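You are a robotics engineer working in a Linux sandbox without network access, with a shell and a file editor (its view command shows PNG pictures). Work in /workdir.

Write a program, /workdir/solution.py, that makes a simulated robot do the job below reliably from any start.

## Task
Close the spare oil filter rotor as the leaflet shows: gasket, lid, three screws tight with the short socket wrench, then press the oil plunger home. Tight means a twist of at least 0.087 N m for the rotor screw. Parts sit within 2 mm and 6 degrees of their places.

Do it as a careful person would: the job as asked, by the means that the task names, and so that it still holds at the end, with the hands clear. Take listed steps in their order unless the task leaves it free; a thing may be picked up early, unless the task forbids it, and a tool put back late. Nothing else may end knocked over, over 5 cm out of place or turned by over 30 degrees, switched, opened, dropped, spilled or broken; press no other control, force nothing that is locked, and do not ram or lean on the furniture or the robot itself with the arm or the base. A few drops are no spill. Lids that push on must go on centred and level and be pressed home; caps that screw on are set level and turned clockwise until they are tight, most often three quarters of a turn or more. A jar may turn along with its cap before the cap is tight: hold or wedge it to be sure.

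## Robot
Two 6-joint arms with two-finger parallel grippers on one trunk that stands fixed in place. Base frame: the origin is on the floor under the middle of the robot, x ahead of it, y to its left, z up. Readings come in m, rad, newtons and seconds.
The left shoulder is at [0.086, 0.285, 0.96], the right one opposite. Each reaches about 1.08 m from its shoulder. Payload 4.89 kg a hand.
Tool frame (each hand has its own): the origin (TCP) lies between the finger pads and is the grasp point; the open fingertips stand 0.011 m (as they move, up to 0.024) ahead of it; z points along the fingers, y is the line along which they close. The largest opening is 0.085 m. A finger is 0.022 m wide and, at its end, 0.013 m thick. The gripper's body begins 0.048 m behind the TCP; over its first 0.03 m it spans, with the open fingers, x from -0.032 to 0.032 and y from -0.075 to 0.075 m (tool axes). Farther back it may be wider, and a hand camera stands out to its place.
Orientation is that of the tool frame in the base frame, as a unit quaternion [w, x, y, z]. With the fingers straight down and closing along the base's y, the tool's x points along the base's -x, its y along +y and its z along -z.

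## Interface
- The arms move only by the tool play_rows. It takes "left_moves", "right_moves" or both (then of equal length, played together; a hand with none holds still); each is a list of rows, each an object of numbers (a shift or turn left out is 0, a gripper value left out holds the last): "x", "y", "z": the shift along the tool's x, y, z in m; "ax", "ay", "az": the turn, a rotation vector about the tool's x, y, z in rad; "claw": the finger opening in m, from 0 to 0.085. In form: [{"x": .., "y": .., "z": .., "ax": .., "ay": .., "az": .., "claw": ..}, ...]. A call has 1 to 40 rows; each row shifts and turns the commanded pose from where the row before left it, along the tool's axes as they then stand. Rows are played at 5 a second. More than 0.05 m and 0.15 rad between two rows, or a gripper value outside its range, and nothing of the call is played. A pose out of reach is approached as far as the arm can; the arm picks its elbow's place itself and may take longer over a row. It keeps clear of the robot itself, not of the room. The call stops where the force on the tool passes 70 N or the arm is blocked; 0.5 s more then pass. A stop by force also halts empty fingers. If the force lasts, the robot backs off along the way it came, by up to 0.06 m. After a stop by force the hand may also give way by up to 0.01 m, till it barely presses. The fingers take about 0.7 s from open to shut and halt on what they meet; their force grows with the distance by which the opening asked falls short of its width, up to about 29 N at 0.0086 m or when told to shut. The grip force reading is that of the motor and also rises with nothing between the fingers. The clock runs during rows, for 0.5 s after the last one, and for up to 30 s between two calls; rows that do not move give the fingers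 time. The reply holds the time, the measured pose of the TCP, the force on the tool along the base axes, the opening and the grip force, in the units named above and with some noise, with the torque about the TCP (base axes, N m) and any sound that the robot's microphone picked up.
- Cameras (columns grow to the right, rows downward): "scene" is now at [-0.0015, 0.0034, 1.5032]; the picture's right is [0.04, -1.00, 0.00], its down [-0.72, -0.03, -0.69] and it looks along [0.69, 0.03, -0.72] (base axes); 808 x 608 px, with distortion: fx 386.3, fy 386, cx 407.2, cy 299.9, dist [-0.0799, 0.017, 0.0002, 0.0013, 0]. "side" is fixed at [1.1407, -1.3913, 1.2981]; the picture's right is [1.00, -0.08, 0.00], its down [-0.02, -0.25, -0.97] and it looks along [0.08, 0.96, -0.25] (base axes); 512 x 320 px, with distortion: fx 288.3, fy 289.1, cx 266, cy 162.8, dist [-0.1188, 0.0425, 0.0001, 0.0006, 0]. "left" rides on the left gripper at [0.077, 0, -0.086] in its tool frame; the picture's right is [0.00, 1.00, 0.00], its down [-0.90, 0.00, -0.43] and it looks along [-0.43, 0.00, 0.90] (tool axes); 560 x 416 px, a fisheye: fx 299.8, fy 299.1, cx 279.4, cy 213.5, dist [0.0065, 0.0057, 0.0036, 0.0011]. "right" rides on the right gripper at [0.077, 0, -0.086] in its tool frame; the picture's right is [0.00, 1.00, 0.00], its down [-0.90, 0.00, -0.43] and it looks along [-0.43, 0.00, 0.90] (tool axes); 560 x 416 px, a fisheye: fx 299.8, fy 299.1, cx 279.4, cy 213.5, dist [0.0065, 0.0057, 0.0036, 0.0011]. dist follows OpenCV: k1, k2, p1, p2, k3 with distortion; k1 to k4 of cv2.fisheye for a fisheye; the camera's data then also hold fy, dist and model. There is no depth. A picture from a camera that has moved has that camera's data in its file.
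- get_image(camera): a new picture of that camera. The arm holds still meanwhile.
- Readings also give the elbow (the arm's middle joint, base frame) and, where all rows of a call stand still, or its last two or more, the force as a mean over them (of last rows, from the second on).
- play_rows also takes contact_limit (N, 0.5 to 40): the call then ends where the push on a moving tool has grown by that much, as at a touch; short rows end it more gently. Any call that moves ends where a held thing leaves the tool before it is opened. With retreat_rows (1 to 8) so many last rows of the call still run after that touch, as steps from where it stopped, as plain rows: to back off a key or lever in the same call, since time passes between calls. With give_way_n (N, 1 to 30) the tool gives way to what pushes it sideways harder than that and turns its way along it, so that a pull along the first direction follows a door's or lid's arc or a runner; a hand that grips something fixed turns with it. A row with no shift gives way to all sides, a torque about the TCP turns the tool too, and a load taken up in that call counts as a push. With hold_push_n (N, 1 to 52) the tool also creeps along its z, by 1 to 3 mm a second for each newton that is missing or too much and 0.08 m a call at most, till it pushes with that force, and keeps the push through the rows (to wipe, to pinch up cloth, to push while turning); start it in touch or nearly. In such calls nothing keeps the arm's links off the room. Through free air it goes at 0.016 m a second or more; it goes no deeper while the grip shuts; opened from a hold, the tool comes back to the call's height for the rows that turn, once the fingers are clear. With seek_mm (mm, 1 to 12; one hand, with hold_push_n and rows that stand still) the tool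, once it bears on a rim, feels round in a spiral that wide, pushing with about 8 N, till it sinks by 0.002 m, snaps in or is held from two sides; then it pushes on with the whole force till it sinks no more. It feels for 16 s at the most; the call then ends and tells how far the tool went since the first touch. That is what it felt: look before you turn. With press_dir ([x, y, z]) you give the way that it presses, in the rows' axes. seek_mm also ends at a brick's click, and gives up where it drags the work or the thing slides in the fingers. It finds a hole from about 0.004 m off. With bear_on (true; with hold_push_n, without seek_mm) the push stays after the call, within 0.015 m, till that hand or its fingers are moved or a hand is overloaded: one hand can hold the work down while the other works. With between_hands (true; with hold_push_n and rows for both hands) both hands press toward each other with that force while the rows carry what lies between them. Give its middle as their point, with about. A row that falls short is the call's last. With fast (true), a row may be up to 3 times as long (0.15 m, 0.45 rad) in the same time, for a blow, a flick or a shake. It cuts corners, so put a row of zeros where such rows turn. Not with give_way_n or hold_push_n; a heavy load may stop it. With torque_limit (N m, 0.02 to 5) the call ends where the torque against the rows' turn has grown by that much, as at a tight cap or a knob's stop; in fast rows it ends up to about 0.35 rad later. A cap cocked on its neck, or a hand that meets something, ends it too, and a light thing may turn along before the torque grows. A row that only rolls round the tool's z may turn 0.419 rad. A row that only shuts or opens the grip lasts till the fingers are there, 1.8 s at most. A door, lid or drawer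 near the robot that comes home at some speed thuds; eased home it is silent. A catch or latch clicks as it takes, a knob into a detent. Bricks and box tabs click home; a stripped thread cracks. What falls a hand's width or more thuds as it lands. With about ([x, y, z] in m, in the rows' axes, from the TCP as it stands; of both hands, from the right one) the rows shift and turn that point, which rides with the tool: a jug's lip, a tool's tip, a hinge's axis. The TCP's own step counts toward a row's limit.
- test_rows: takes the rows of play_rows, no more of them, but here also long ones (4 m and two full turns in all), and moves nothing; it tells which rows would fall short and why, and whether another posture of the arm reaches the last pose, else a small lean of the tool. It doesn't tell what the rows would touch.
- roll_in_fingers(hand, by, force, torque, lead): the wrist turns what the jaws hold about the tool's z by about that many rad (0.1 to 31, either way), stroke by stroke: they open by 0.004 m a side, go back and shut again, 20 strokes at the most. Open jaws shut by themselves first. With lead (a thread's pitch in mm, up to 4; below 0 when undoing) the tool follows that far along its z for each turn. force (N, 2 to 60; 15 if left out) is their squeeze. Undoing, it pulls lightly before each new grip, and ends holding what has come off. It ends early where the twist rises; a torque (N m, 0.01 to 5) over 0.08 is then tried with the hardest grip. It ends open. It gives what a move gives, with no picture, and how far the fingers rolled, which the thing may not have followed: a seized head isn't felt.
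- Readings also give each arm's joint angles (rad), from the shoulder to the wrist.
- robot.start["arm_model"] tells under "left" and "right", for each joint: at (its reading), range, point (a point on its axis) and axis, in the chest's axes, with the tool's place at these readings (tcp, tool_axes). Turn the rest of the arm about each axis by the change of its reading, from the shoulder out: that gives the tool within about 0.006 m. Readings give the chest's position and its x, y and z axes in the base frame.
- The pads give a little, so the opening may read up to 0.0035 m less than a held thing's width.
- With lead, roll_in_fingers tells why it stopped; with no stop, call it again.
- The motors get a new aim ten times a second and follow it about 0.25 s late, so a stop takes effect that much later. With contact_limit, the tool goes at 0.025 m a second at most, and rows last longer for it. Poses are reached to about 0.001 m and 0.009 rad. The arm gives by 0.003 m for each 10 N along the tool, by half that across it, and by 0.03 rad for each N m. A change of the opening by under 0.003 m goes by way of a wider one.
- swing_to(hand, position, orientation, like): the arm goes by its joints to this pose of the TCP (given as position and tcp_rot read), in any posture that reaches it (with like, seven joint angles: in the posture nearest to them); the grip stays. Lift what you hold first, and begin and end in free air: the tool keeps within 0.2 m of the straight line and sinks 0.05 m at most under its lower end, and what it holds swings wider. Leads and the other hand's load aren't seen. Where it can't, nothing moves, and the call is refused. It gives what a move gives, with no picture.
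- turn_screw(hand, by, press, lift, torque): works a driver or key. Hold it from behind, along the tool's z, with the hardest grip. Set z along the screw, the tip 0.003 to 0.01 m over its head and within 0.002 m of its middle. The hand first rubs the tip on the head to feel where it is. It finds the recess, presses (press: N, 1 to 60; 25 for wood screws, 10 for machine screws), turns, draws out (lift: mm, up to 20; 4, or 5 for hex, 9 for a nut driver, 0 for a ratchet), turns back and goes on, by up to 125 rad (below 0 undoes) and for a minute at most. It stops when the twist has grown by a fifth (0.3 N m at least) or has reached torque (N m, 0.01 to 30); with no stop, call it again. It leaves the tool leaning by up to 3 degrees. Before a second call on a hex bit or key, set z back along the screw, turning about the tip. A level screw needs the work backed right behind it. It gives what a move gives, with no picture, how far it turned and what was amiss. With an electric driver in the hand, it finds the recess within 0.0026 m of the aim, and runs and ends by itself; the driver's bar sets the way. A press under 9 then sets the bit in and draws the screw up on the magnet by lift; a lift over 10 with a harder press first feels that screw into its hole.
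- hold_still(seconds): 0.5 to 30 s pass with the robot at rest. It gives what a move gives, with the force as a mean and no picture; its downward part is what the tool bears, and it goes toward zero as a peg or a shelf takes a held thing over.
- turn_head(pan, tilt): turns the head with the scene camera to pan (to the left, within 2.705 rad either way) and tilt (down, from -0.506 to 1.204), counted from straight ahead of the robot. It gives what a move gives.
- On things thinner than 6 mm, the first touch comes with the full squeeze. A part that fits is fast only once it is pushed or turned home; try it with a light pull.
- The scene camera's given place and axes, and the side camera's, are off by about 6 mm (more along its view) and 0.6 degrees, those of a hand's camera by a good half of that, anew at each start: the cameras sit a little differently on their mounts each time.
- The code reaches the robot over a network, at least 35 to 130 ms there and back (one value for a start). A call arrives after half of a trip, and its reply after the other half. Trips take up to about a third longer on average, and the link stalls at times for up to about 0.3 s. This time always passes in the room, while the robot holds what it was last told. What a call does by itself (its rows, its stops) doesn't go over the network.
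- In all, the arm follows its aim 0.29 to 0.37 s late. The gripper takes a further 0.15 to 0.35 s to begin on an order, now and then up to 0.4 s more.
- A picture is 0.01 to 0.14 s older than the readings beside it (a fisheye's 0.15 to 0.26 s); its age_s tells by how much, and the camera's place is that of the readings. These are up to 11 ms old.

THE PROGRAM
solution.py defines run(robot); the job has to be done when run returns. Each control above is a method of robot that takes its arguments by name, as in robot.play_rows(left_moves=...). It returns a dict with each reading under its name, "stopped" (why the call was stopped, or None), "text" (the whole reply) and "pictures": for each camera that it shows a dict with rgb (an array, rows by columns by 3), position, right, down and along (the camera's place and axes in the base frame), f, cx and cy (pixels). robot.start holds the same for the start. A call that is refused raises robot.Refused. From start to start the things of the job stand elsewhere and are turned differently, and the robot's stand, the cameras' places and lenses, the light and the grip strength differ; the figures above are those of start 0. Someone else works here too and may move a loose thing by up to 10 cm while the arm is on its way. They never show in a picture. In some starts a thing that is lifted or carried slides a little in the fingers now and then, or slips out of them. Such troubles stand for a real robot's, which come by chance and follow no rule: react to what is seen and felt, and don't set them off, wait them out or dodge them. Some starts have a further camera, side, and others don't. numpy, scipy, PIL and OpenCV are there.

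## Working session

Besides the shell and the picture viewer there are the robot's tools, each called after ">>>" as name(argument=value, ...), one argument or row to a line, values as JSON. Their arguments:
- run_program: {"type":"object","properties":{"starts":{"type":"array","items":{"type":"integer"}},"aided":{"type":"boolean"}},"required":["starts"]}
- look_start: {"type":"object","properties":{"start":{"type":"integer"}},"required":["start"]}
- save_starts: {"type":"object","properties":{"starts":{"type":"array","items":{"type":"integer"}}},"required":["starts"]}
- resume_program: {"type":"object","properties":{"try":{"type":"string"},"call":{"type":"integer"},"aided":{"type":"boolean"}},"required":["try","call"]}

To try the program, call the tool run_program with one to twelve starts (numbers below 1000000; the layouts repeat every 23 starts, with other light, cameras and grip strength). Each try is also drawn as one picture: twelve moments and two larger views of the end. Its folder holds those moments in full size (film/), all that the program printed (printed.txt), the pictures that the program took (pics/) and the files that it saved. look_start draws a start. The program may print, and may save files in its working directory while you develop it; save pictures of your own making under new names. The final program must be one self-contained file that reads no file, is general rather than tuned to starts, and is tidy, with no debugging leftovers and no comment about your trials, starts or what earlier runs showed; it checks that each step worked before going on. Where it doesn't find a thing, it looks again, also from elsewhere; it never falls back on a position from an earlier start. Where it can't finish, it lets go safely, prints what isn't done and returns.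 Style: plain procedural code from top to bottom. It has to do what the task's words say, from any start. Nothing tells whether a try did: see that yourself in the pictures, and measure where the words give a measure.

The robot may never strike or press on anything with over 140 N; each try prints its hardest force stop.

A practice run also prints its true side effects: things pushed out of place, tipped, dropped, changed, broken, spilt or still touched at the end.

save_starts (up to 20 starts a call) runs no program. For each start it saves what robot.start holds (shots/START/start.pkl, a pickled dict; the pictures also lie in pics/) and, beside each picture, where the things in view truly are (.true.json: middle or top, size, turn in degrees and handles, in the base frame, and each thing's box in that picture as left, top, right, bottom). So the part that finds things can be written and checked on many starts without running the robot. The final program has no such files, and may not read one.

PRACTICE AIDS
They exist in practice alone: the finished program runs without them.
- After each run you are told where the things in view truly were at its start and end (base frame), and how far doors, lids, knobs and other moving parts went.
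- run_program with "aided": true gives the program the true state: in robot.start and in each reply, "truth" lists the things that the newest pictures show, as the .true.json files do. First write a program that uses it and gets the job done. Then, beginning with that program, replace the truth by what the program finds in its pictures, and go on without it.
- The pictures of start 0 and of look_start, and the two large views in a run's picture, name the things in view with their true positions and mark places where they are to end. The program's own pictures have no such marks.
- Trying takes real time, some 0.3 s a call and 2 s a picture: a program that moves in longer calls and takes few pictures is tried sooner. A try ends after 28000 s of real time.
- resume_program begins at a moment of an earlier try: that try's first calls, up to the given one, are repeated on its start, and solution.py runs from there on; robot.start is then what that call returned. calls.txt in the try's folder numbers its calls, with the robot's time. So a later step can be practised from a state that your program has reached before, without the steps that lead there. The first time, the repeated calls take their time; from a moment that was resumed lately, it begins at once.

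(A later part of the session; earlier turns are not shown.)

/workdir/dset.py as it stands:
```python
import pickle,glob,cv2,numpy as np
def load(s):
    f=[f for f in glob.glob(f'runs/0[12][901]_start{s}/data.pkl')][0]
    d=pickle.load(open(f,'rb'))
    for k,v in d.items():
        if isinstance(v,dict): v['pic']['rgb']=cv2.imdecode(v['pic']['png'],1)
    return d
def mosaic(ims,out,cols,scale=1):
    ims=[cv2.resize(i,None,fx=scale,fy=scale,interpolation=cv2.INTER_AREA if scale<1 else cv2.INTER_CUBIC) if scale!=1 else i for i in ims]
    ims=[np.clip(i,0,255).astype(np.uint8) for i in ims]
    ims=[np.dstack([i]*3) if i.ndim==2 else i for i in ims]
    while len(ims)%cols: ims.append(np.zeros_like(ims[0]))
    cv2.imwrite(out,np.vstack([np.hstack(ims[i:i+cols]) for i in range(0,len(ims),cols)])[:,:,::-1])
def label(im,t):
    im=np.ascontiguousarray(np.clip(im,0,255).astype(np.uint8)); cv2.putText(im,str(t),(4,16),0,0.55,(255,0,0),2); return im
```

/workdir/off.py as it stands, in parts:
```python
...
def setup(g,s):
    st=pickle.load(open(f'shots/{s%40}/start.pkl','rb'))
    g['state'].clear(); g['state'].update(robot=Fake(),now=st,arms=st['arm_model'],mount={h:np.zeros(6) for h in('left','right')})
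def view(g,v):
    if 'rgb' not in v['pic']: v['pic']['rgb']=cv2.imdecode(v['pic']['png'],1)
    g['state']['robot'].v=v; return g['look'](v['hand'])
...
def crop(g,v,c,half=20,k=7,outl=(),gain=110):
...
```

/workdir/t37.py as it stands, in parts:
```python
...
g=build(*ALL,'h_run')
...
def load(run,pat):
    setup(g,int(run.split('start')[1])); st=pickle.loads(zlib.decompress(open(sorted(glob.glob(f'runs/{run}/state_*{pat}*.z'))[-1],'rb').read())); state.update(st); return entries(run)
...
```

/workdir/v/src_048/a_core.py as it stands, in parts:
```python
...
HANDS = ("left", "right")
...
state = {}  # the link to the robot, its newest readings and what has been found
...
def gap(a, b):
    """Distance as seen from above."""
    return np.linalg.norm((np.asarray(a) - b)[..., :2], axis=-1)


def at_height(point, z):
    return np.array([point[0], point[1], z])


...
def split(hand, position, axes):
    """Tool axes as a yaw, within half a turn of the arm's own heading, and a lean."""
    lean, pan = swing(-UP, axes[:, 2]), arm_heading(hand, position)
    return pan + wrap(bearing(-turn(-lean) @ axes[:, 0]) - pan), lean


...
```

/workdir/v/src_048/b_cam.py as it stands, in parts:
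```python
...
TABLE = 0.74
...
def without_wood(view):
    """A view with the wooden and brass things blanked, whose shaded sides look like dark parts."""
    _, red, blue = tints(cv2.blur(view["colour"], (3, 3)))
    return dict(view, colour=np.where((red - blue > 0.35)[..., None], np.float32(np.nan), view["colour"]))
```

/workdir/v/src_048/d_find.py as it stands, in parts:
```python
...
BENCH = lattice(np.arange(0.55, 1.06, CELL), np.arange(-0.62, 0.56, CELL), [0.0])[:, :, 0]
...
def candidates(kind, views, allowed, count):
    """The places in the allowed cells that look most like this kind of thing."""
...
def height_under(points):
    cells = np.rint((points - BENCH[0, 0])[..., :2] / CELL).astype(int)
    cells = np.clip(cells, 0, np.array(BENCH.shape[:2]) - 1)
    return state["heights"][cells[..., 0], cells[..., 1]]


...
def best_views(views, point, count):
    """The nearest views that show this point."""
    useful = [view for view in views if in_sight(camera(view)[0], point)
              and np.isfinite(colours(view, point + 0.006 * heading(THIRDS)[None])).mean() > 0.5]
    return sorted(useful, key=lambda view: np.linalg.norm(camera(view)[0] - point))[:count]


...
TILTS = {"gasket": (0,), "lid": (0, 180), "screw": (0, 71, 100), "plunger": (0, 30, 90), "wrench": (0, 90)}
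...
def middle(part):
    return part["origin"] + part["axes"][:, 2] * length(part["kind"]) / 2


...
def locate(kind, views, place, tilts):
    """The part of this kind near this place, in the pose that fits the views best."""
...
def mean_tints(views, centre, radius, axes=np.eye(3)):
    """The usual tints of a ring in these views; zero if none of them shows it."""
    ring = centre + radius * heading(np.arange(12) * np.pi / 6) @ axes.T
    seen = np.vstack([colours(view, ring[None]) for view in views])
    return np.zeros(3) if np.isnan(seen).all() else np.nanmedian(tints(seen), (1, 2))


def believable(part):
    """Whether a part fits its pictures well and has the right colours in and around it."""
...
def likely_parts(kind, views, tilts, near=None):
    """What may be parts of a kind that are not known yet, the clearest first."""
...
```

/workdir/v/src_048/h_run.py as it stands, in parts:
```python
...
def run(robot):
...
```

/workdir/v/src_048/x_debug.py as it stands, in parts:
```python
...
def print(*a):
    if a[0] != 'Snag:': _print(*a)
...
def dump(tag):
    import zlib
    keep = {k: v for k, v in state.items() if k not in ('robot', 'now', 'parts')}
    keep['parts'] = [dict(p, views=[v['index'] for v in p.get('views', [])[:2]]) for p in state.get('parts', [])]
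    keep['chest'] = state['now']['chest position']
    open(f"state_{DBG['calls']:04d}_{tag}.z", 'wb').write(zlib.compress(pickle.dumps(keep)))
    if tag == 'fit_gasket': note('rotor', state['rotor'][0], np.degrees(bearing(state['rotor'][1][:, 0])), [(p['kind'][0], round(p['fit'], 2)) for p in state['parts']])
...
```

>>> run_program(
  starts=[112,113,114,115,116,117,118,119,120,121,122,123],
)

```text
start 112: the program ran to its end; ended at 825 s after 407 calls; force stops 0; side effects: none; picture: runs/049_start112/film.png
truly, at the start (base frame, m): rotor gasket middle [0.675, 0.13, 0.753], turned -65.0 degrees; rotor lid middle [0.635, 0.013, 0.752], turned 150.0 degrees; rotor screw middle [0.806, -0.151, 0.748], turned 72.0 degrees; rotor screw middle [0.752, 0.064, 0.748], turned 169.0 degrees; rotor screw middle [0.73, -0.357, 0.748], turned -121.0 degrees; oil plunger middle [0.744, -0.177, 0.751], turned 5.0 degrees; short socket wrench middle [0.8, -0.23, 0.807], turned 0.0 degrees; clogged air filter middle [0.79, -0.455, 0.775], turned -90.0 degrees; wing nut middle [0.735, -0.62, 0.851], turned -90.0 degrees; air cleaner cover middle [0.735, -0.62, 0.814], turned -90.0 degrees; oil filter leaflet middle [0.948, -0.022, 0.873], turned -85.0 degrees
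truly, at the end (base frame, m): rotor gasket middle [0.735, -0.03, 0.793], turned 30.0 degrees; rotor lid middle [0.735, -0.03, 0.8], turned 149.0 degrees; rotor screw middle [0.721, -0.054, 0.796], turned 53.0 degrees; rotor screw middle [0.721, -0.006, 0.796], turned 131.0 degrees; rotor screw middle [0.763, -0.03, 0.796], turned -162.0 degrees; oil plunger middle [0.735, -0.03, 0.813], turned -39.0 degrees; wing nut middle [0.735, -0.62, 0.851], turned -90.0 degrees; clogged air filter middle [0.79, -0.455, 0.775], turned -90.0 degrees; air cleaner cover middle [0.735, -0.62, 0.814], turned -90.0 degrees; short socket wrench middle [0.8, -0.23, 0.807], turned 7.0 degrees; air cleaner leaflet middle [0.976, -0.62, 0.873], turned -90.0 degrees
The rotor is closed.

start 113: the program ran to its end; ended at 1091 s after 512 calls; force stops 0; side effects: none; picture: runs/049_start113/film.png
truly, at the start (base frame, m): rotor gasket middle [0.675, 0.18, 0.753], turned -65.0 degrees; rotor lid middle [0.794, 0.183, 0.752], turned -16.0 degrees; oil plunger middle [0.817, -0.09, 0.751], turned -126.0 degrees; short socket wrench middle [0.8, -0.18, 0.807], turned 0.0 degrees; clogged air filter middle [0.79, -0.405, 0.775], turned -90.0 degrees; wing nut middle [0.735, -0.57, 0.851], turned -90.0 degrees
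truly, at the end (base frame, m): rotor gasket middle [0.735, 0.02, 0.793], turned 31.0 degrees; rotor lid middle [0.735, 0.02, 0.8], turned 30.0 degrees; rotor screw middle [0.721, 0.044, 0.796], turned 61.0 degrees; rotor screw middle [0.763, 0.02, 0.796], turned 145.0 degrees; rotor screw middle [0.721, -0.004, 0.796], turned 80.0 degrees; oil plunger middle [0.735, 0.02, 0.813], turned 129.0 degrees; wing nut middle [0.735, -0.57, 0.851], turned -90.0 degrees; air cleaner cover middle [0.735, -0.57, 0.814], turned -90.0 degrees; clogged air filter middle [0.79, -0.405, 0.775], turned -90.0 degrees; short socket wrench middle [0.8, -0.18, 0.807], turned 6.0 degrees; air cleaner leaflet middle [0.976, -0.57, 0.873], turned -90.0 degrees; red scrap tray middle [0.735, -0.755, 0.756], turned -90.0 degrees
Snag: stopped in row 3 (left hand): the held thing left the tool; the commanded pose is now the measured one
Snag: the lid's holes are not in line
Snag: a screw does not stand in its hole
The rotor is closed.

start 114: the program ran to its end; ended at 2045 s after 928 calls; force stops 0; side effects: none; picture: runs/049_start114/film.png
truly, at the start (base frame, m): rotor gasket middle [0.675, 0.08, 0.753], turned -65.0 degrees; rotor lid middle [0.795, 0.156, 0.752], turned -167.0 degrees; rotor screw middle [0.623, -0.083, 0.748], turned 29.0 degrees; rotor screw middle [0.752, -0.209, 0.748], turned -142.0 degrees; rotor screw middle [0.769, -0.382, 0.748], turned -166.0 degrees; oil plunger middle [0.647, -0.359, 0.751], turned 21.0 degrees; short socket wrench middle [0.8, -0.28, 0.807], turned 0.0 degrees; clogged air filter middle [0.79, -0.505, 0.775], turned -90.0 degrees; wing nut middle [0.735, -0.67, 0.851], turned -90.0 degrees; air cleaner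 cover middle [0.735, -0.67, 0.814], turned -90.0 degrees
truly, at the end (base frame, m): rotor gasket middle [0.735, -0.079, 0.793], turned 30.0 degrees; rotor lid middle [0.735, -0.08, 0.8], turned 149.0 degrees; rotor screw middle [0.763, -0.08, 0.796], turned -46.0 degrees; rotor screw middle [0.721, -0.104, 0.796], turned -75.0 degrees; rotor screw middle [0.721, -0.056, 0.796], turned 14.0 degrees; oil plunger middle [0.735, -0.08, 0.813], turned 51.0 degrees; short socket wrench middle [0.8, -0.28, 0.807], turned 7.0 degrees; clogged air filter middle [0.79, -0.505, 0.775], turned -90.0 degrees; wing nut middle [0.735, -0.67, 0.851], turned -90.0 degrees; air cleaner cover middle [0.735, -0.67, 0.814], turned -90.0 degrees
Snag: the plunger is out of reach
Snag: the plunger is out of reach
Snag: the plunger is out of reach
Snag: the plunger is out of reach
The rotor is closed.

start 115: the program ran to its end; ended at 842 s after 396 calls; force stops 0; side effects: none; picture: runs/049_start115/film.png
truly, at the start (base frame, m): rotor gasket middle [0.675, 0.23, 0.753], turned -65.0 degrees; rotor lid middle [0.83, 0.254, 0.752], turned -74.0 degrees; rotor screw middle [0.613, 0.144, 0.748], turned -158.0 degrees; rotor screw middle [0.764, -0.12, 0.748], turned 34.0 degrees; rotor screw middle [0.627, 0.026, 0.748], turned 7.0 degrees; oil plunger middle [0.747, -0.076, 0.751], turned -95.0 degrees; short socket wrench middle [0.8, -0.13, 0.807], turned 0.0 degrees; clogged air filter middle [0.79, -0.355, 0.775], turned -90.0 degrees
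truly, at the end (base frame, m): rotor gasket middle [0.735, 0.07, 0.793], turned 149.0 degrees; rotor lid middle [0.735, 0.071, 0.8], turned -90.0 degrees; rotor screw middle [0.763, 0.07, 0.796], turned 111.0 degrees; rotor screw middle [0.721, 0.046, 0.796], turned 46.0 degrees; rotor screw middle [0.721, 0.094, 0.796], turned -86.0 degrees; oil plunger middle [0.735, 0.071, 0.813], turned -66.0 degrees; wing nut middle [0.735, -0.52, 0.851], turned -90.0 degrees; air cleaner cover middle [0.735, -0.52, 0.814], turned -90.0 degrees; clogged air filter middle [0.79, -0.355, 0.775], turned -90.0 degrees; short socket wrench middle [0.801, -0.13, 0.807], turned 6.0 degrees; red scrap tray middle [0.735, -0.705, 0.756], turned -90.0 degrees; air cleaner leaflet middle [0.976, -0.52, 0.873], turned -90.0 degrees
The rotor is closed.

start 116: the program ran to its end; ended at 869 s after 400 calls; force stops 0; side effects: none; picture: runs/049_start116/film.png
truly, at the start (base frame, m): rotor gasket middle [0.725, 0.23, 0.753], turned -65.0 degrees; rotor lid middle [0.837, 0.197, 0.752], turned 107.0 degrees; rotor screw middle [0.722, -0.229, 0.748], turned -81.0 degrees; rotor screw middle [0.674, 0.038, 0.748], turned 143.0 degrees; rotor screw middle [0.674, 0.155, 0.748], turned -30.0 degrees; oil plunger middle [0.802, -0.216, 0.751], turned -108.0 degrees; short socket wrench middle [0.85, -0.13, 0.807], turned 0.0 degrees
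truly, at the end (base frame, m): rotor gasket middle [0.785, 0.071, 0.793], turned 29.0 degrees; rotor lid middle [0.785, 0.07, 0.8], turned 149.0 degrees; rotor screw middle [0.771, 0.046, 0.796], turned -133.0 degrees; rotor screw middle [0.771, 0.094, 0.796], turned 36.0 degrees; rotor screw middle [0.813, 0.07, 0.796], turned -80.0 degrees; oil plunger middle [0.785, 0.07, 0.813], turned -92.0 degrees; wing nut middle [0.785, -0.52, 0.851], turned -90.0 degrees; air cleaner cover middle [0.785, -0.52, 0.814], turned -90.0 degrees; clogged air filter middle [0.84, -0.355, 0.775], turned -90.0 degrees; short socket wrench middle [0.85, -0.13, 0.807], turned 7.0 degrees; red scrap tray middle [0.785, -0.705, 0.756], turned -90.0 degrees; air cleaner leaflet middle [1.026, -0.52, 0.873], turned -90.0 degrees
The rotor is closed.

start 117: the program ran to its end; ended at 1038 s after 517 calls; force stops 0; side effects: none; picture: runs/049_start117/film.png
truly, at the start (base frame, m): rotor gasket middle [0.675, 0.23, 0.753], turned -65.0 degrees; rotor lid middle [0.804, 0.284, 0.752], turned -92.0 degrees; rotor screw middle [0.672, 0.149, 0.748], turned -121.0 degrees; rotor screw middle [0.764, -0.13, 0.748], turned -147.0 degrees; oil plunger middle [0.717, -0.072, 0.751], turned 164.0 degrees; short socket wrench middle [0.8, -0.13, 0.807], turned 0.0 degrees; clogged air filter middle [0.79, -0.355, 0.775], turned -90.0 degrees; wing nut middle [0.735, -0.52, 0.851], turned -90.0 degrees; air cleaner cover middle [0.735, -0.52, 0.814], turned -90.0 degrees
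truly, at the end (base frame, m): rotor gasket middle [0.735, 0.071, 0.793], turned 29.0 degrees; rotor lid middle [0.735, 0.071, 0.8], turned -91.0 degrees; rotor screw middle [0.763, 0.07, 0.796], turned -135.0 degrees; rotor screw middle [0.721, 0.094, 0.796], turned 22.0 degrees; rotor screw middle [0.721, 0.046, 0.796], turned -159.0 degrees; oil plunger middle [0.735, 0.071, 0.813], turned -162.0 degrees; wing nut middle [0.735, -0.52, 0.851], turned -90.0 degrees; air cleaner cover middle [0.735, -0.52, 0.814], turned -90.0 degrees; clogged air filter middle [0.79, -0.355, 0.775], turned -90.0 degrees; short socket wrench middle [0.8, -0.13, 0.807], turned 7.0 degrees; red scrap tray middle [0.735, -0.705, 0.756], turned -90.0 degrees; air cleaner leaflet middle [0.976, -0.52, 0.873], turned -90.0 degrees
Snag: the wrench was not found
Snag: stopped in row 1 (left hand): the held thing left the tool; the commanded pose is now the measured one
The rotor is closed.

start 118: the program ran to its end; ended at 915 s after 400 calls; force stops 0; side effects: none; picture: runs/049_start118/film.png
truly, at the start (base frame, m): rotor gasket middle [0.675, 0.13, 0.753], turned -65.0 degrees; rotor lid middle [0.801, 0.117, 0.752], turned -84.0 degrees; rotor screw middle [0.866, -0.197, 0.748], turned -129.0 degrees; rotor screw middle [0.746, -0.147, 0.748], turned -56.0 degrees; rotor screw middle [0.731, -0.11, 0.748], turned 94.0 degrees; oil plunger middle [0.651, -0.025, 0.751], turned 24.0 degrees; short socket wrench middle [0.8, -0.23, 0.807], turned 0.0 degrees; clogged air filter middle [0.79, -0.455, 0.775], turned -90.0 degrees; wing nut middle [0.735, -0.62, 0.851], turned -90.0 degrees; air cleaner cover middle [0.735, -0.62, 0.814], turned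 -90.0 degrees
truly, at the end (base frame, m): rotor gasket middle [0.735, -0.029, 0.793], turned 31.0 degrees; rotor lid middle [0.735, -0.029, 0.8], turned -90.0 degrees; rotor screw middle [0.721, -0.006, 0.796], turned 173.0 degrees; rotor screw middle [0.721, -0.054, 0.796], turned -167.0 degrees; rotor screw middle [0.763, -0.03, 0.796], turned -38.0 degrees; oil plunger middle [0.735, -0.029, 0.813], turned 24.0 degrees; wing nut middle [0.735, -0.62, 0.851], turned -90.0 degrees; clogged air filter middle [0.79, -0.455, 0.775], turned -90.0 degrees; air cleaner cover middle [0.735, -0.62, 0.814], turned -90.0 degrees; short socket wrench middle [0.8, -0.23, 0.807], turned 5.0 degrees; air cleaner leaflet middle [0.976, -0.62, 0.873], turned -90.0 degrees
The rotor is closed.

start 119: the program ran to its end; ended at 1008 s after 459 calls; force stops 0; side effects: none; picture: runs/049_start119/film.png
truly, at the start (base frame, m): rotor gasket middle [0.675, 0.23, 0.753], turned -65.0 degrees; rotor lid middle [0.827, 0.225, 0.752], turned -158.0 degrees; rotor screw middle [0.811, -0.014, 0.748], turned 24.0 degrees; rotor screw middle [0.638, 0.053, 0.748], turned -15.0 degrees; rotor screw middle [0.615, -0.197, 0.748], turned 36.0 degrees; oil plunger middle [0.759, -0.05, 0.751], turned 111.0 degrees; short socket wrench middle [0.8, -0.13, 0.807], turned 0.0 degrees; clogged air filter middle [0.79, -0.355, 0.775], turned -90.0 degrees; wing nut middle [0.735, -0.52, 0.851], turned -90.0 degrees
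truly, at the end (base frame, m): rotor gasket middle [0.735, 0.07, 0.793], turned 29.0 degrees; rotor lid middle [0.735, 0.071, 0.8], turned 150.0 degrees; rotor screw middle [0.721, 0.046, 0.796], turned -23.0 degrees; rotor screw middle [0.721, 0.094, 0.796], turned -88.0 degrees; rotor screw middle [0.763, 0.07, 0.796], turned -39.0 degrees; oil plunger middle [0.735, 0.071, 0.813], turned -117.0 degrees; wing nut middle [0.735, -0.52, 0.851], turned -90.0 degrees; air cleaner cover middle [0.735, -0.52, 0.814], turned -90.0 degrees; clogged air filter middle [0.79, -0.355, 0.775], turned -90.0 degrees; short socket wrench middle [0.801, -0.13, 0.807], turned 6.0 degrees; red scrap tray middle [0.735, -0.705, 0.756], turned -90.0 degrees; air cleaner leaflet middle [0.976, -0.52, 0.873], turned -90.0 degrees
The rotor is closed.

start 120: the program ran to its end; ended at 831 s after 393 calls; force stops 0; side effects: none; picture: runs/049_start120/film.png
truly, at the start (base frame, m): rotor gasket middle [0.675, 0.23, 0.753], turned -65.0 degrees; rotor lid middle [0.79, 0.198, 0.752], turned 78.0 degrees; rotor screw middle [0.727, -0.217, 0.748], turned -37.0 degrees; rotor screw middle [0.647, 0.039, 0.748], turned 126.0 degrees; oil plunger middle [0.741, -0.063, 0.751], turned 47.0 degrees; short socket wrench middle [0.8, -0.13, 0.807], turned 0.0 degrees; clogged air filter middle [0.79, -0.355, 0.775], turned -90.0 degrees; wing nut middle [0.735, -0.52, 0.851], turned -90.0 degrees
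truly, at the end (base frame, m): rotor gasket middle [0.735, 0.07, 0.793], turned 29.0 degrees; rotor lid middle [0.735, 0.071, 0.8], turned 29.0 degrees; rotor screw middle [0.721, 0.046, 0.796], turned 35.0 degrees; rotor screw middle [0.721, 0.094, 0.796], turned -160.0 degrees; rotor screw middle [0.763, 0.07, 0.796], turned 39.0 degrees; oil plunger middle [0.735, 0.071, 0.813], turned 62.0 degrees; wing nut middle [0.735, -0.52, 0.851], turned -90.0 degrees; air cleaner cover middle [0.735, -0.52, 0.814], turned -90.0 degrees; clogged air filter middle [0.79, -0.355, 0.775], turned -90.0 degrees; short socket wrench middle [0.801, -0.13, 0.807], turned 8.0 degrees; red scrap tray middle [0.735, -0.705, 0.756], turned -90.0 degrees; air cleaner leaflet middle [0.976, -0.52, 0.873], turned -90.0 degrees
The rotor is closed.

start 121: the program ran to its end; ended at 813 s after 373 calls; force stops 0; side effects: none; picture: runs/049_start121/film.png
truly, at the start (base frame, m): rotor gasket middle [0.675, 0.18, 0.753], turned -65.0 degrees; rotor lid middle [0.795, 0.184, 0.752], turned -147.0 degrees; rotor screw middle [0.783, -0.076, 0.748], turned -13.0 degrees; rotor screw middle [0.626, 0.101, 0.748], turned 16.0 degrees; rotor screw middle [0.641, -0.045, 0.748], turned -133.0 degrees; oil plunger middle [0.675, -0.008, 0.752], turned -142.0 degrees; short socket wrench middle [0.8, -0.18, 0.807], turned 0.0 degrees; clogged air filter middle [0.79, -0.405, 0.775], turned -90.0 degrees
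truly, at the end (base frame, m): rotor gasket middle [0.735, 0.02, 0.793], turned 29.0 degrees; rotor lid middle [0.735, 0.02, 0.8], turned -90.0 degrees; rotor screw middle [0.721, -0.004, 0.796], turned 21.0 degrees; rotor screw middle [0.763, 0.02, 0.796], turned -14.0 degrees; rotor screw middle [0.721, 0.044, 0.796], turned 133.0 degrees; oil plunger middle [0.735, 0.02, 0.813], turned -130.0 degrees; wing nut middle [0.735, -0.57, 0.851], turned -90.0 degrees; air cleaner cover middle [0.735, -0.57, 0.814], turned -90.0 degrees; clogged air filter middle [0.79, -0.405, 0.775], turned -90.0 degrees; short socket wrench middle [0.8, -0.18, 0.807], turned 6.0 degrees; air cleaner leaflet middle [0.976, -0.57, 0.873], turned -90.0 degrees; red scrap tray middle [0.735, -0.755, 0.756], turned -90.0 degrees
The rotor is closed.

start 122: the program ran to its end; ended at 4692 s after 2100 calls; force stops 0; side effects: none; picture: runs/049_start122/film.png
truly, at the start (base frame, m): rotor gasket middle [0.675, 0.08, 0.753], turned -65.0 degrees; rotor lid middle [0.813, 0.156, 0.752], turned -149.0 degrees; rotor screw middle [0.617, -0.036, 0.748], turned 2.0 degrees; rotor screw middle [0.706, -0.135, 0.756], turned 106.0 degrees; rotor screw middle [0.847, 0.043, 0.748], turned -51.0 degrees; oil plunger middle [0.651, -0.427, 0.751], turned -85.0 degrees; short socket wrench middle [0.8, -0.28, 0.807], turned 0.0 degrees; clogged air filter middle [0.79, -0.505, 0.775], turned -90.0 degrees; wing nut middle [0.735, -0.67, 0.851], turned -90.0 degrees
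truly, at the end (base frame, m): rotor gasket middle [0.735, -0.08, 0.793], turned 31.0 degrees; rotor lid middle [0.735, -0.079, 0.8], turned -90.0 degrees; rotor screw middle [0.763, -0.08, 0.796], turned -33.0 degrees; rotor screw middle [0.721, -0.104, 0.796], turned 36.0 degrees; rotor screw middle [0.721, -0.056, 0.796], turned -143.0 degrees; oil plunger middle [0.634, -0.49, 0.748], turned -17.0 degrees; short socket wrench middle [0.8, -0.28, 0.807], turned 6.0 degrees; clogged air filter middle [0.79, -0.505, 0.775], turned -90.0 degrees; wing nut middle [0.735, -0.67, 0.851], turned -90.0 degrees; air cleaner cover middle [0.735, -0.67, 0.814], turned -90.0 degrees
Snag: the plunger is out of reach
Snag: the plunger is out of reach
Snag: the plunger is out of reach
Snag: the plunger is out of reach
Snag: the plunger is out of reach
Snag: the plunger is out of reach
Snag: the plunger is out of reach
Snag: no plunger was found
Snag: no plunger was found
Snag: no plunger was found
Snag: the plunger is out of reach
Snag: the plunger is out of reach
Snag: the plunger is out of reach
Snag: the plunger is out of reach
Snag: no plunger was found
Snag: the plunger is out of reach
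Not done: pressing the plunger home

start 123: the program ran to its end; ended at 1022 s after 470 calls; force stops 0; side effects: none; picture: runs/049_start123/film.png
truly, at the start (base frame, m): rotor gasket middle [0.675, 0.13, 0.753], turned -65.0 degrees; rotor lid middle [0.795, 0.147, 0.752], turned 8.0 degrees; rotor screw middle [0.631, 0.22, 0.748], turned 118.0 degrees; rotor screw middle [0.647, -0.353, 0.748], turned 152.0 degrees; rotor screw middle [0.733, -0.138, 0.748], turned -131.0 degrees; oil plunger middle [0.777, -0.113, 0.751], turned -23.0 degrees; short socket wrench middle [0.8, -0.23, 0.807], turned 0.0 degrees; clogged air filter middle [0.79, -0.455, 0.775], turned -90.0 degrees; wing nut middle [0.735, -0.62, 0.851], turned -90.0 degrees; air cleaner cover middle [0.735, -0.62, 0.814], turned -90.0 degrees; oil filter leaflet middle [0.976, -0.03, 0.873], turned -90.0 degrees
truly, at the end (base frame, m): rotor gasket middle [0.735, -0.029, 0.793], turned 30.0 degrees; rotor lid middle [0.735, -0.03, 0.8], turned 29.0 degrees; rotor screw middle [0.721, -0.006, 0.796], turned 24.0 degrees; rotor screw middle [0.763, -0.03, 0.796], turned 73.0 degrees; rotor screw middle [0.721, -0.054, 0.796], turned -127.0 degrees; oil plunger middle [0.735, -0.03, 0.813], turned -83.0 degrees; wing nut middle [0.735, -0.62, 0.851], turned -90.0 degrees; clogged air filter middle [0.79, -0.455, 0.775], turned -90.0 degrees; air cleaner cover middle [0.735, -0.62, 0.814], turned -90.0 degrees; short socket wrench middle [0.8, -0.23, 0.807], turned 5.0 degrees; air cleaner leaflet middle [0.976, -0.62, 0.873], turned -90.0 degrees
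Snag: stopped in row 9 (right hand): the held thing left the tool; the commanded pose is now the measured one
The rotor is closed.
```

```bash
cd /workdir; md5sum solution.py v/final_049.py; ls runs/049_start122 | head; ls runs/049_start122/pics | wc -l; ls runs/049_start122/pics | head -5; sed -n '1,3p' runs/049_start122/calls.txt; cat t37.py | head -60; du -sh runs
```

```text
ccadc460211b439fcf865dfaf153a578  solution.py
ccadc460211b439fcf865dfaf153a578  v/final_049.py
calls.txt
film
film.png
pics
printed.txt
solution.py
1286
000_left.json
000_left.png
000_right.json
000_right.png
000_scene.json
1 1.1 s play_rows
2 2.3 s play_rows
3 4.2 s play_rows
from off import *
import zlib
g=build(*ALL,'h_run')
for n in ('note','check','snapshot','dump'): g[n]=lambda *a,**k: None
globals().update({k:v for k,v in g.items() if not k.startswith('__')})
def load(run,pat):
    setup(g,int(run.split('start')[1])); st=pickle.loads(zlib.decompress(open(sorted(glob.glob(f'runs/{run}/state_*{pat}*.z'))[-1],'rb').read())); state.update(st); return entries(run)
if __name__=='__main__':
    E=load('036_start91','tighten'); ims=[]
    for i in (186,187,188,189):
        v=view(g,E[i]); o=np.array([0.8797,-0.0032,0.7468]); z=unit(np.array([-0.88,0.47,0.0])); x=np.cross(z,UP)
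        P=o+lattice(np.arange(-0.015,0.015,0.00015),np.arange(-0.01,0.14,0.00015))@np.array([x,z])
        im=np.uint8(np.clip(np.nan_to_num(colours(v,P))**0.8*120,0,255)).copy()
        for k in range(0,14): cv2.line(im,(int((k*0.01+0.01)/0.00015),0),(int((k*0.01+0.01)/0.00015),15),(255,255,0),1)
        ims.append(im)
    a=np.vstack(ims)
    E=load('036_start96','fit_screws'); c=state['rotor'][0]; ims=[]
    for i in (60,61,62,10):
        v=view(g,E[i]); ims.append(cv2.resize(crop(g,v,at_height(c,0.77),70,3,[([(0,[rod(0.037,0.748,0.792)])],at_height(c,0),np.eye(3),(255,255,0))]),(400,400)))
    cv2.imwrite('v/sock.png',np.hstack([a,np.vstack([np.hstack(ims[:2]),np.hstack(ims[2:])])])[...,::-1])
9.4G	runs
```

View /workdir/runs/049_start122/film.png

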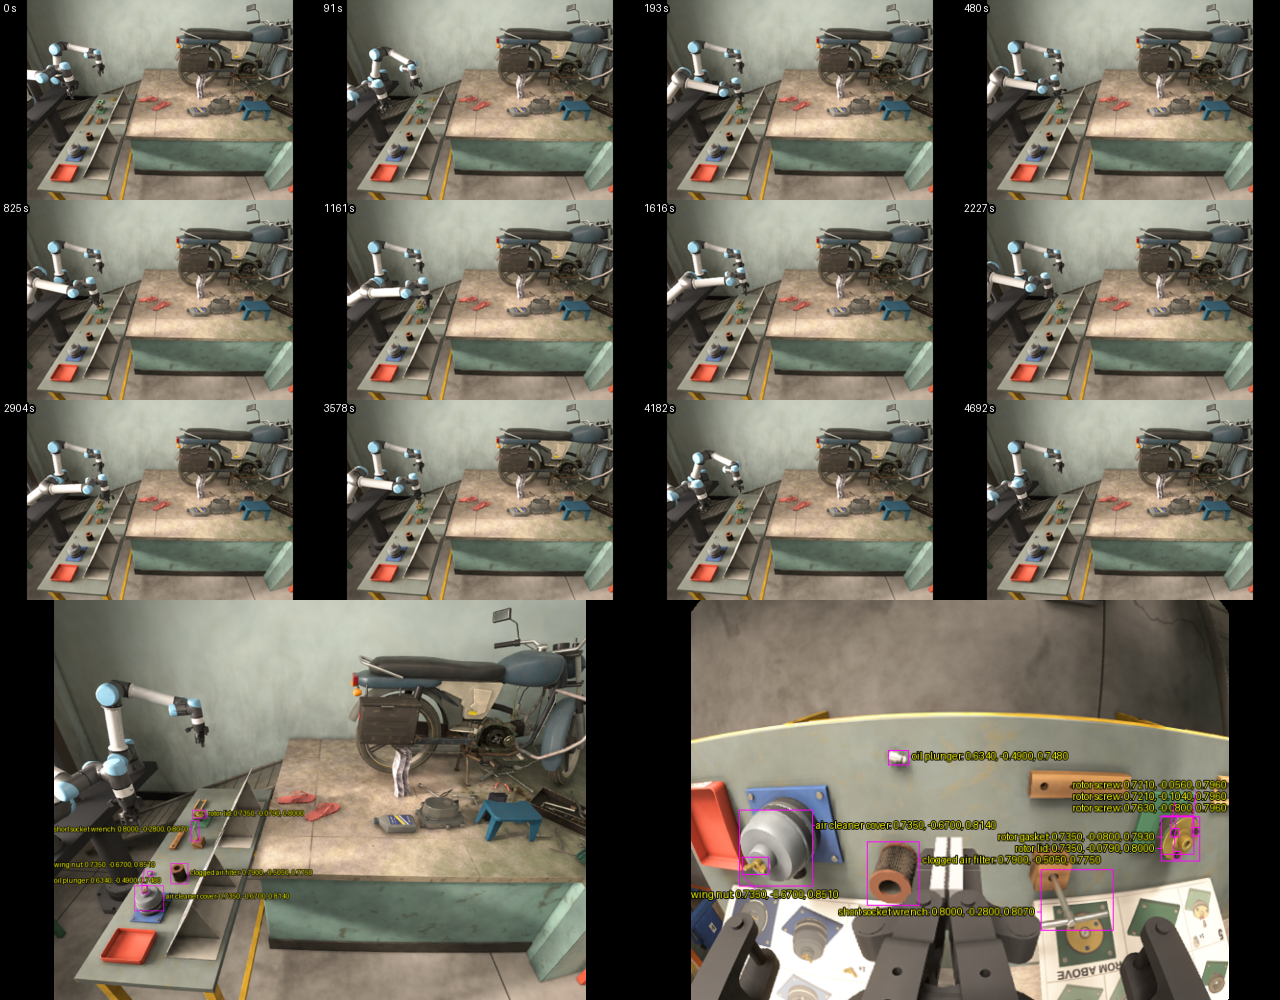

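```bash
cd /workdir; cat off.py; ls runs/049_start122/pics | sed -n '7,14p'; cat runs/049_start122/pics/$(ls runs/049_start122/pics | sed -n 9p); echo; grep -c get_image runs/049_start122/calls.txt; grep get_image runs/049_start122/calls.txt | awk '{printf "%s:%s ", $1, $2}' | cut -c1-1200
```

```text
import sys,pickle,time,warnings,numpy as np,cv2,glob
import dset
from dset import mosaic,label
from scipy.spatial.transform import Rotation
def build(*parts):
    g={}
    src=''.join(open(f'src/{p}.py').read() for p in parts)
    open('v/_off.py','w').write(src)
    exec(compile(src,'v/_off.py','exec'),g); return g
class Fake:
    def get_image(self,camera):
        v=self.v; p,R=v['pose']; q=Rotation.from_matrix(R).as_quat(); h=v['hand']
        return {'pictures':{h:v['pic']},h+'_position':p,h+'_tcp_rot':[q[3],*q[:3]],h+'_gripper_width':v['opening']}
def setup(g,s):
    st=pickle.load(open(f'shots/{s%40}/start.pkl','rb'))
    g['state'].clear(); g['state'].update(robot=Fake(),now=st,arms=st['arm_model'],mount={h:np.zeros(6) for h in('left','right')})
def view(g,v):
    if 'rgb' not in v['pic']: v['pic']['rgb']=cv2.imdecode(v['pic']['png'],1)
    g['state']['robot'].v=v; return g['look'](v['hand'])
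def truth(d,name,keys=None):
    out=[]
    for k,v in d.items():
        if isinstance(v,dict) and (keys is None or k.startswith(keys)):
            for t in v['truth']:
                if t['name']==name and not any(np.linalg.norm(np.array(t['centre'])-u['centre'])<0.003 for u in out): out.append(t)
    return out
def crop(g,v,c,half=20,k=7,outl=(),gain=110):
    uv=g['project'](v,np.array(c)); M=np.array([[-k,0,k*(half+uv[0])],[0,-k,k*(half+uv[1])]])
    im=cv2.warpAffine(np.nan_to_num(v['colour']),M,(2*half*k,2*half*k),flags=cv2.INTER_CUBIC)
    im=np.clip(np.clip(im,0,9)**0.8*gain*1.3,0,255).astype(np.uint8)
    for layers,o,A,col in outl:
        for _,shape in layers:
            for pts,ink in shape:
                q=g['project'](v,o+pts@A.T)@M[:,:2].T+M[:,2]
                cv2.polylines(im,[cv2.convexHull(np.rint(q*16).astype(np.int32))],True,col,1,cv2.LINE_AA,4)
    return im
def entries(run):
    out=[]
    with open(f'runs/{run}/pics.pkl','rb') as f:
        while True:
            try: out.append(pickle.load(f))
            except EOFError: return out
def load_state(g,run,name='state_study_bench.pkl'):
    setup(g,int(run.split('start')[1])); g['state'].update(pickle.load(open(f'runs/{run}/{name}','rb'))); g['note']=lambda *a,**k:None
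ALL=('a_core','b_cam','c_match','d_find','e_plan','f_steps','g_wrench')
000_side.json
000_side.png
004_left.json
004_left.png
005_right.json
005_right.png
008_left.json
008_left.png
{"position": [0.625, 0.1001, 1.0208], "right": [-0.0002, 1.0, 0.0001], "down": [0.9013, 0.0001, 0.4331], "along": [0.4331, 0.0002, -0.9013], "f": 299.8, "cx": 279.4, "cy": 213.5, "fy": 299.1, "dist": [0.0065, 0.0057, 0.0036, 0.0011], "model": "fisheye", "age_s": 0.234}
639
4:4.3 5:4.4 7:6.8 8:6.9 10:10.3 11:10.4 13:12.5 14:12.6 18:19.8 20:23.4 22:26.9 24:30.4 26:33.5 31:41.7 33:45.3 35:48.8 37:52.2 39:55.3 43:68.6 46:73.0 49:77.4 52:97.0 62:112.7 69:121.6 73:132.2 82:146.0 89:154.3 93:173.7 114:204.4 118:221.8 132:246.2 136:261.7 150:285.2 154:291.1 164:314.8 166:316.9 221:496.9 223:499.0 376:826.1 379:830.7 382:835.1 389:858.6 393:872.0 397:877.9 400:882.3 403:886.7 407:896.5 408:896.6 410:899.0 411:899.1 413:902.5 414:902.6 416:904.8 417:905.0 420:914.7 423:919.1 426:923.5 429:934.6 432:938.7 435:943.1 438:957.0 441:961.2 444:965.6 447:978.7 450:983.0 453:987.4 456:998.9 459:1003.3 462:1007.5 465:1019.3 468:1023.7 471:1028.1 474:1041.8 477:1046.2 480:1050.6 483:1062.5 486:1066.7 489:1070.9 492:1082.4 495:1086.8 498:1091.2 506:1113.8 509:1118.3 512:1122.7 516:1135.0 517:1135.2 519:1137.7 520:1137.8 522:1141.2 523:1141.4 525:1143.4 526:1143.6 529:1157.4 532:1161.8 535:1166.2 538:1177.9 541:1182.3 544:1186.7 547:1196.9 550:1201.3 553:1205.5 556:1222.4 559:1227.0 562:1231.4 565:1242.6 568:1246.8 571:1251.2 574:1262.7 577:1266.8 580:1271.2 583:1286.0 586:1290.7 589:1295.1 592:1308.9 595:1313.3 598:1317.5 601:1328.7 604:1333.1 607:1337.5 615:1361.3 618:1
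```

```bash
cd /workdir; cat > t65.py <<'EOF'
import warnings; warnings.simplefilter('ignore')
from t37 import *
import json,os
def pics(run):
    E=[]
    for f in sorted(glob.glob(f'runs/{run}/pics/*.json'),key=lambda f:int(os.path.basename(f).split('_')[0])):
        n,h=os.path.basename(f)[:-5].split('_'); n=int(n)
        if n==0 or h not in HANDS: continue
        d=json.load(open(f)); d={k:np.array(v) if isinstance(v,list) else v for k,v in d.items()}
        C=np.stack([d['right'],d['down'],d['along']],1); T=np.array([[0,1,0],[-0.9013,0,-0.4331],[-0.4331,0,0.9013]]).T
        R=Rotation.from_matrix(C@T.T).as_matrix(); p=d['position']-R@[0.077,0,-0.086]
        E.append(dict(pic=d,hand=h,pose=(p,R),opening=0.0,call=n,file=f[:-5]+'.png'))
    return E
def V(e):
    e['pic']['rgb']=cv2.imread(e['file'])[...,::-1].copy(); return view(g,e)
def study(run):
    setup(g,int(run.split('start')[1])); E=pics(run); it=iter(E); keep={k:g[k] for k in('survey','views_of_rotor','views_around')}
    f=f'v/study_{run}.pkl'
    if os.path.exists(f): state.update(pickle.load(open(f,'rb'))); return E
    g['survey']=lambda:[V(next(it)) for _ in range(8)]; g['views_of_rotor']=lambda *a:[V(next(it)) for _ in range(5)]; g['views_around']=lambda *a:[V(next(it)) for _ in range(3)]
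    state.update({'misses':[],'last seen':{},'held':{}}); g['study_bench'](); g.update(keep)
    pickle.dump({k:v for k,v in state.items() if k not in('robot','now')},open(f,'wb')); return E
if __name__=='__main__':
  for run in('049_start122','049_start114'):
    E=study(run); print(run,state['rotor'][0],[(p['kind'],np.round(middle(p),3).tolist(),round(p['fit'],2)) for p in state['parts']])
    print(' '.join(f"{i}:{e['call']}{e['hand'][0]}({e['pose'][0][0]:.2f},{e['pose'][0][1]:.2f},{e['pose'][0][2]:.2f})" for i,e in enumerate(E) if 36<i<70))
  print(' '.join(f"{i}:{e['call']}{e['hand'][0]}({e['pose'][0][0]:.2f},{e['pose'][0][1]:.2f},{e['pose'][0][2]:.2f})" for i,e in enumerate(E) if i>len(E)-14))
EOF
time python3 t65.py
```

```text
049_start122 [ 0.73564182 -0.07895926  0.792     ] [('gasket', [0.676, 0.081, 0.753], 0.38), ('lid', [0.814, 0.158, 0.752], 0.47), ('wrench', [0.8, -0.279, 0.807], 0.36), ('plunger', [0.651, -0.426, 0.751], np.float64(0.6)), ('screw', [0.618, -0.034, 0.748], 0.6), ('screw', [0.706, -0.134, 0.756], 0.53), ('screw', [0.848, 0.044, 0.748], 0.5)]
37:263l(0.76,0.15,0.96) 38:426r(0.81,-0.24,0.94) 39:429r(0.84,-0.28,0.94) 40:432r(0.81,-0.31,0.94) 41:439r(0.80,-0.28,0.92) 42:444r(0.65,-0.43,0.80) 43:448r(0.67,-0.39,0.94) 44:451r(0.69,-0.43,0.94) 45:454r(0.65,-0.46,0.94) 46:458l(0.69,0.13,0.93) 47:459r(0.69,-0.33,0.94) 48:461l(0.69,0.35,0.93) 49:462r(0.69,-0.10,0.94) 50:464l(0.82,0.33,0.93) 51:465r(0.82,-0.07,0.94) 52:467l(0.82,0.13,0.94) 53:468r(0.82,-0.27,0.93) 54:471r(0.89,-0.21,0.94) 55:475r(0.92,-0.25,0.94) 56:478r(0.90,-0.28,0.94) 57:481r(0.89,-0.13,0.94) 58:484r(0.91,-0.16,0.94) 59:487r(0.90,-0.20,0.94) 60:490r(0.89,-0.19,0.94) 61:493r(0.92,-0.22,0.94) 62:496r(0.89,-0.26,0.94) 63:500r(0.63,-0.04,0.94) 64:503r(0.67,-0.07,0.94) 65:506r(0.65,-0.11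,0.94) 66:509r(0.71,-0.14,0.94) 67:512r(0.74,-0.17,0.94) 68:515r(0.72,-0.21,0.94) 69:518r(0.82,-0.10,0.94)
049_start114 [ 0.73432812 -0.07995644  0.792     ] [('gasket', [0.675, 0.08, 0.753], 0.38), ('lid', [0.794, 0.156, 0.752], 0.35), ('wrench', [0.799, -0.28, 0.807], 0.36), ('screw', [0.623, -0.082, 0.748], 0.65), ('screw', [0.751, -0.209, 0.748], 0.57), ('screw', [0.768, -0.383, 0.748], 0.49)]
37:170r(0.77,-0.45,0.80) 38:181l(0.76,0.11,0.92) 39:183l(0.76,0.11,0.92) 40:207r(0.76,-0.05,0.92) 41:209r(0.76,-0.05,0.92) 42:220l(0.72,-0.06,0.86) 43:225r(0.75,-0.20,0.80) 44:240r(0.71,-0.12,0.85) 45:244r(0.80,-0.28,0.91) 46:256l(0.75,0.15,0.96) 47:258l(0.75,0.15,0.96) 48:471r(0.80,-0.24,0.94) 49:475r(0.83,-0.28,0.94) 50:478r(0.80,-0.31,0.94) 51:485r(0.79,-0.28,0.92) 52:489l(0.69,0.13,0.93) 53:490r(0.69,-0.33,0.94) 54:492l(0.69,0.35,0.94) 55:493r(0.69,-0.10,0.93) 56:495l(0.82,0.33,0.93) 57:496r(0.82,-0.07,0.94) 58:498l(0.82,0.13,0.93) 59:499r(0.82,-0.27,0.94) 60:503r(0.89,-0.20,0.94) 61:506r(0.92,-0.23,0.94) 62:509r(0.89,-0.26,0.94) 63:512r(0.88,-0.13,0.94) 64:515r(0.91,-0.16,0.94) 65:518r(0.89,-0.20,0.94) 66:521r(0.80,-0.46,0.94) 67:524r(0.81,-0.50,0.94) 68:528r(0.78,-0.52,0.94) 69:531r(0.63,-0.04,0.94)
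207:943r(0.67,-0.17,0.94) 208:945l(0.80,0.26,0.94) 209:946r(0.80,-0.14,0.93) 210:948l(0.80,0.06,0.93) 211:949r(0.80,-0.34,0.94) 212:952r(0.89,-0.21,0.93) 213:955r(0.92,-0.24,0.94) 214:958r(0.89,-0.28,0.94) 215:961r(0.75,-0.24,0.94) 216:964r(0.78,-0.27,0.94) 217:967r(0.75,-0.31,0.94) 218:971r(0.65,-0.36,0.81) 219:986r(0.73,-0.08,0.87)
real	0m38.299s
user	0m38.095s
sys	0m1.195s
```

```bash
cd /workdir; cat > t66.py <<'EOF'
from t65 import *
def show(P,n=6):
    for p in P[:n]: print('   ',np.round(middle(p),3).tolist(),'up',round(p['axes'][2,2],2),'fit',round(p['fit'],2),believable(p),np.round(p['inside'],2),'around',np.round(mean_tints(p['views'],middle(p),0.011),2),'ground',round(float(height_under(middle(p))),3))
ims=[]
for run,c,sets in(('049_start122',(0.634,-0.49,0.748),((43,46,True),(46,54,False))),('049_start114',(0.647,-0.359,0.751),((0,8,False),(52,60,False),(204,212,False)))):
    E=study(run); c=np.array(c); state['parts']=[p for p in state['parts'] if p['kind']=='wrench']
    for a,b,near in sets:
        W=[V(e) for e in E[a:b]]; print(run,a,b)
        allowed=(gap(BENCH,state['rotor'][0])>0.042)&(gap(BENCH,state['rotor'][0])<0.48)&(state['heights']<TABLE+0.01)
        for k in('plunger','plunger outline'):
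            C=candidates(k,W,allowed,30); d=gap(C,c); print(' ',k,len(C),'rank',d.argmin(),round(d.min()*1e3,1))
        close=best_views([without_wood(v) for v in W],at_height(c,0.755),4); print('  views',len(close))
        if len(close)>1: show([locate('plunger',close,c,TILTS['plunger'])])
        print('  likely'); show(likely_parts('plunger',W,TILTS['plunger'],c if near else None),4)
        row=[crop(g,v,c,25,4) for v in best_views(W,c,4)]; row+=[np.zeros((200,200,3),np.uint8)]*(4-len(row)); ims.append(np.hstack(row))
    h=state['heights']; cv2.imwrite(f'v/h_{run}.png',cv2.resize(np.uint8(np.clip((h-TABLE)/0.06,0,1)*200+40*(h>TABLE)),None,fx=1.7,fy=1.7))
a=np.vstack(ims)[...,::-1]; b=np.vstack([cv2.imread(f'v/h_049_start{s}.png') for s in(122,114)])
cv2.imwrite('v/lost.png',np.hstack([a,cv2.copyMakeBorder(b,0,a.shape[0]-b.shape[0],0,0,0)]))
EOF
time python3 t66.py
```

```text
049_start122 43 46
  plunger 30 rank 1 2.0
  plunger outline 30 rank 0 2.0
  views 3
    [0.634, -0.489, 0.747] up 0.0 fit 0.27 False [ 0.54 -0.01  0.12] around [0.02 0.   0.04] ground 0.74
  likely
    [0.634, -0.489, 0.747] up 0.0 fit 0.27 False [ 0.54 -0.01  0.12] around [0.02 0.   0.04] ground 0.74
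    [0.64, -0.471, 0.747] up 0.0 fit 0.09 False [ 0.08 -0.02  0.05] around [ 0.09 -0.02  0.03] ground 0.74
    [0.597, -0.381, 0.747] up 0.0 fit 0.09 False [ 0.    0.02 -0.03] around [ 0.05  0.01 -0.02] ground 0.74
    [0.597, -0.398, 0.747] up 0.0 fit 0.09 False [ 0.06 -0.02  0.02] around [ 0.07 -0.01  0.  ] ground 0.74
049_start122 46 54
  plunger 30 rank 4 5.7
  plunger outline 30 rank 10 2.8
  views 1
  likely
    [0.888, -0.25, 0.76] up 0.87 fit 0.21 False [-0.36 -0.01 -0.06] around [0.07 0.04 0.01] ground 0.765
    [0.885, -0.162, 0.759] up 1.0 fit 0.2 False [-0.11 -0.04 -0.04] around [0.23 0.02 0.03] ground 0.761
    [0.885, -0.226, 0.747] up 0.0 fit 0.17 False [0.44 0.07 0.03] around [0.12 0.04 0.01] ground 0.761
    [0.886, -0.212, 0.747] up 0.0 fit 0.16 False [0.54 0.04 0.05] around [0.19 0.01 0.02] ground 0.765
049_start114 0 8
  plunger 30 rank 27 163.5
  plunger outline 30 rank 12 167.6
  views 3
    [0.645, -0.358, 0.751] up 1.0 fit 0.51 True [-0.04  0.07  0.03] around [0.02 0.02 0.  ] ground 0.74
  likely
    [0.673, 0.052, 0.752] up 0.87 fit 0.26 False [-0.37 -0.45 -0.21] around [ 0.25 -0.4  -0.17] ground 0.74
    [0.682, 0.05, 0.759] up 1.0 fit 0.21 False [ 0.32 -0.43 -0.17] around [ 0.26 -0.36 -0.17] ground 0.74
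    [0.681, 0.09, 0.747] up 0.0 fit 0.17 False [-0.15 -0.    0.  ] around [-0.2  -0.02 -0.04] ground 0.74
    [0.884, -0.23, 0.747] up 0.0 fit 0.16 False [0.56 0.08 0.05] around [0.23 0.06 0.02] ground 0.761
049_start114 52 60
  plunger 30 rank 5 158.2
  plunger outline 30 rank 9 155.8
  views 3
    [0.645, -0.358, 0.751] up 1.0 fit 0.48 True [0.08 0.06 0.05] around [0.02 0.03 0.  ] ground 0.74
  likely
    [0.884, -0.23, 0.747] up 0.0 fit 0.17 False [0.55 0.09 0.05] around [0.13 0.07 0.02] ground 0.761
    [0.884, -0.166, 0.759] up 1.0 fit 0.16 False [-0.06 -0.05 -0.03] around [0.15 0.03 0.02] ground 0.761
    [0.781, -0.49, 0.751] up 1.0 fit 0.14 False [-0.7   0.14 -0.06] around [-0.85  0.15 -0.05] ground 0.74
    [0.884, -0.186, 0.747] up 0.0 fit 0.13 False [0.58 0.08 0.03] around [0.2  0.03 0.03] ground 0.761
049_start114 204 212
  plunger 30 rank 24 156.7
  plunger outline 30 rank 13 167.6
  views 3
    [0.645, -0.359, 0.751] up 1.0 fit 0.55 True [-0.01  0.05  0.04] around [-0.02  0.01  0.01] ground 0.74
  likely
    [0.883, -0.247, 0.759] up 1.0 fit 0.24 False [-0.21 -0.05 -0.02] around [-0.11  0.03 -0.  ] ground 0.761
    [0.884, 0.119, 0.752] up 0.87 fit 0.2 False [0.57 0.09 0.04] around [0.54 0.08 0.04] ground 0.761
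    [0.883, -0.47, 0.752] up 0.87 fit 0.19 False [0.58 0.07 0.05] around [0.37 0.07 0.03] ground 0.757
    [0.884, -0.213, 0.747] up 0.0 fit 0.18 False [0.55 0.08 0.04] around [0.32 0.04 0.03] ground 0.761
real	0m37.094s
user	0m36.931s
sys	0m0.592s
```

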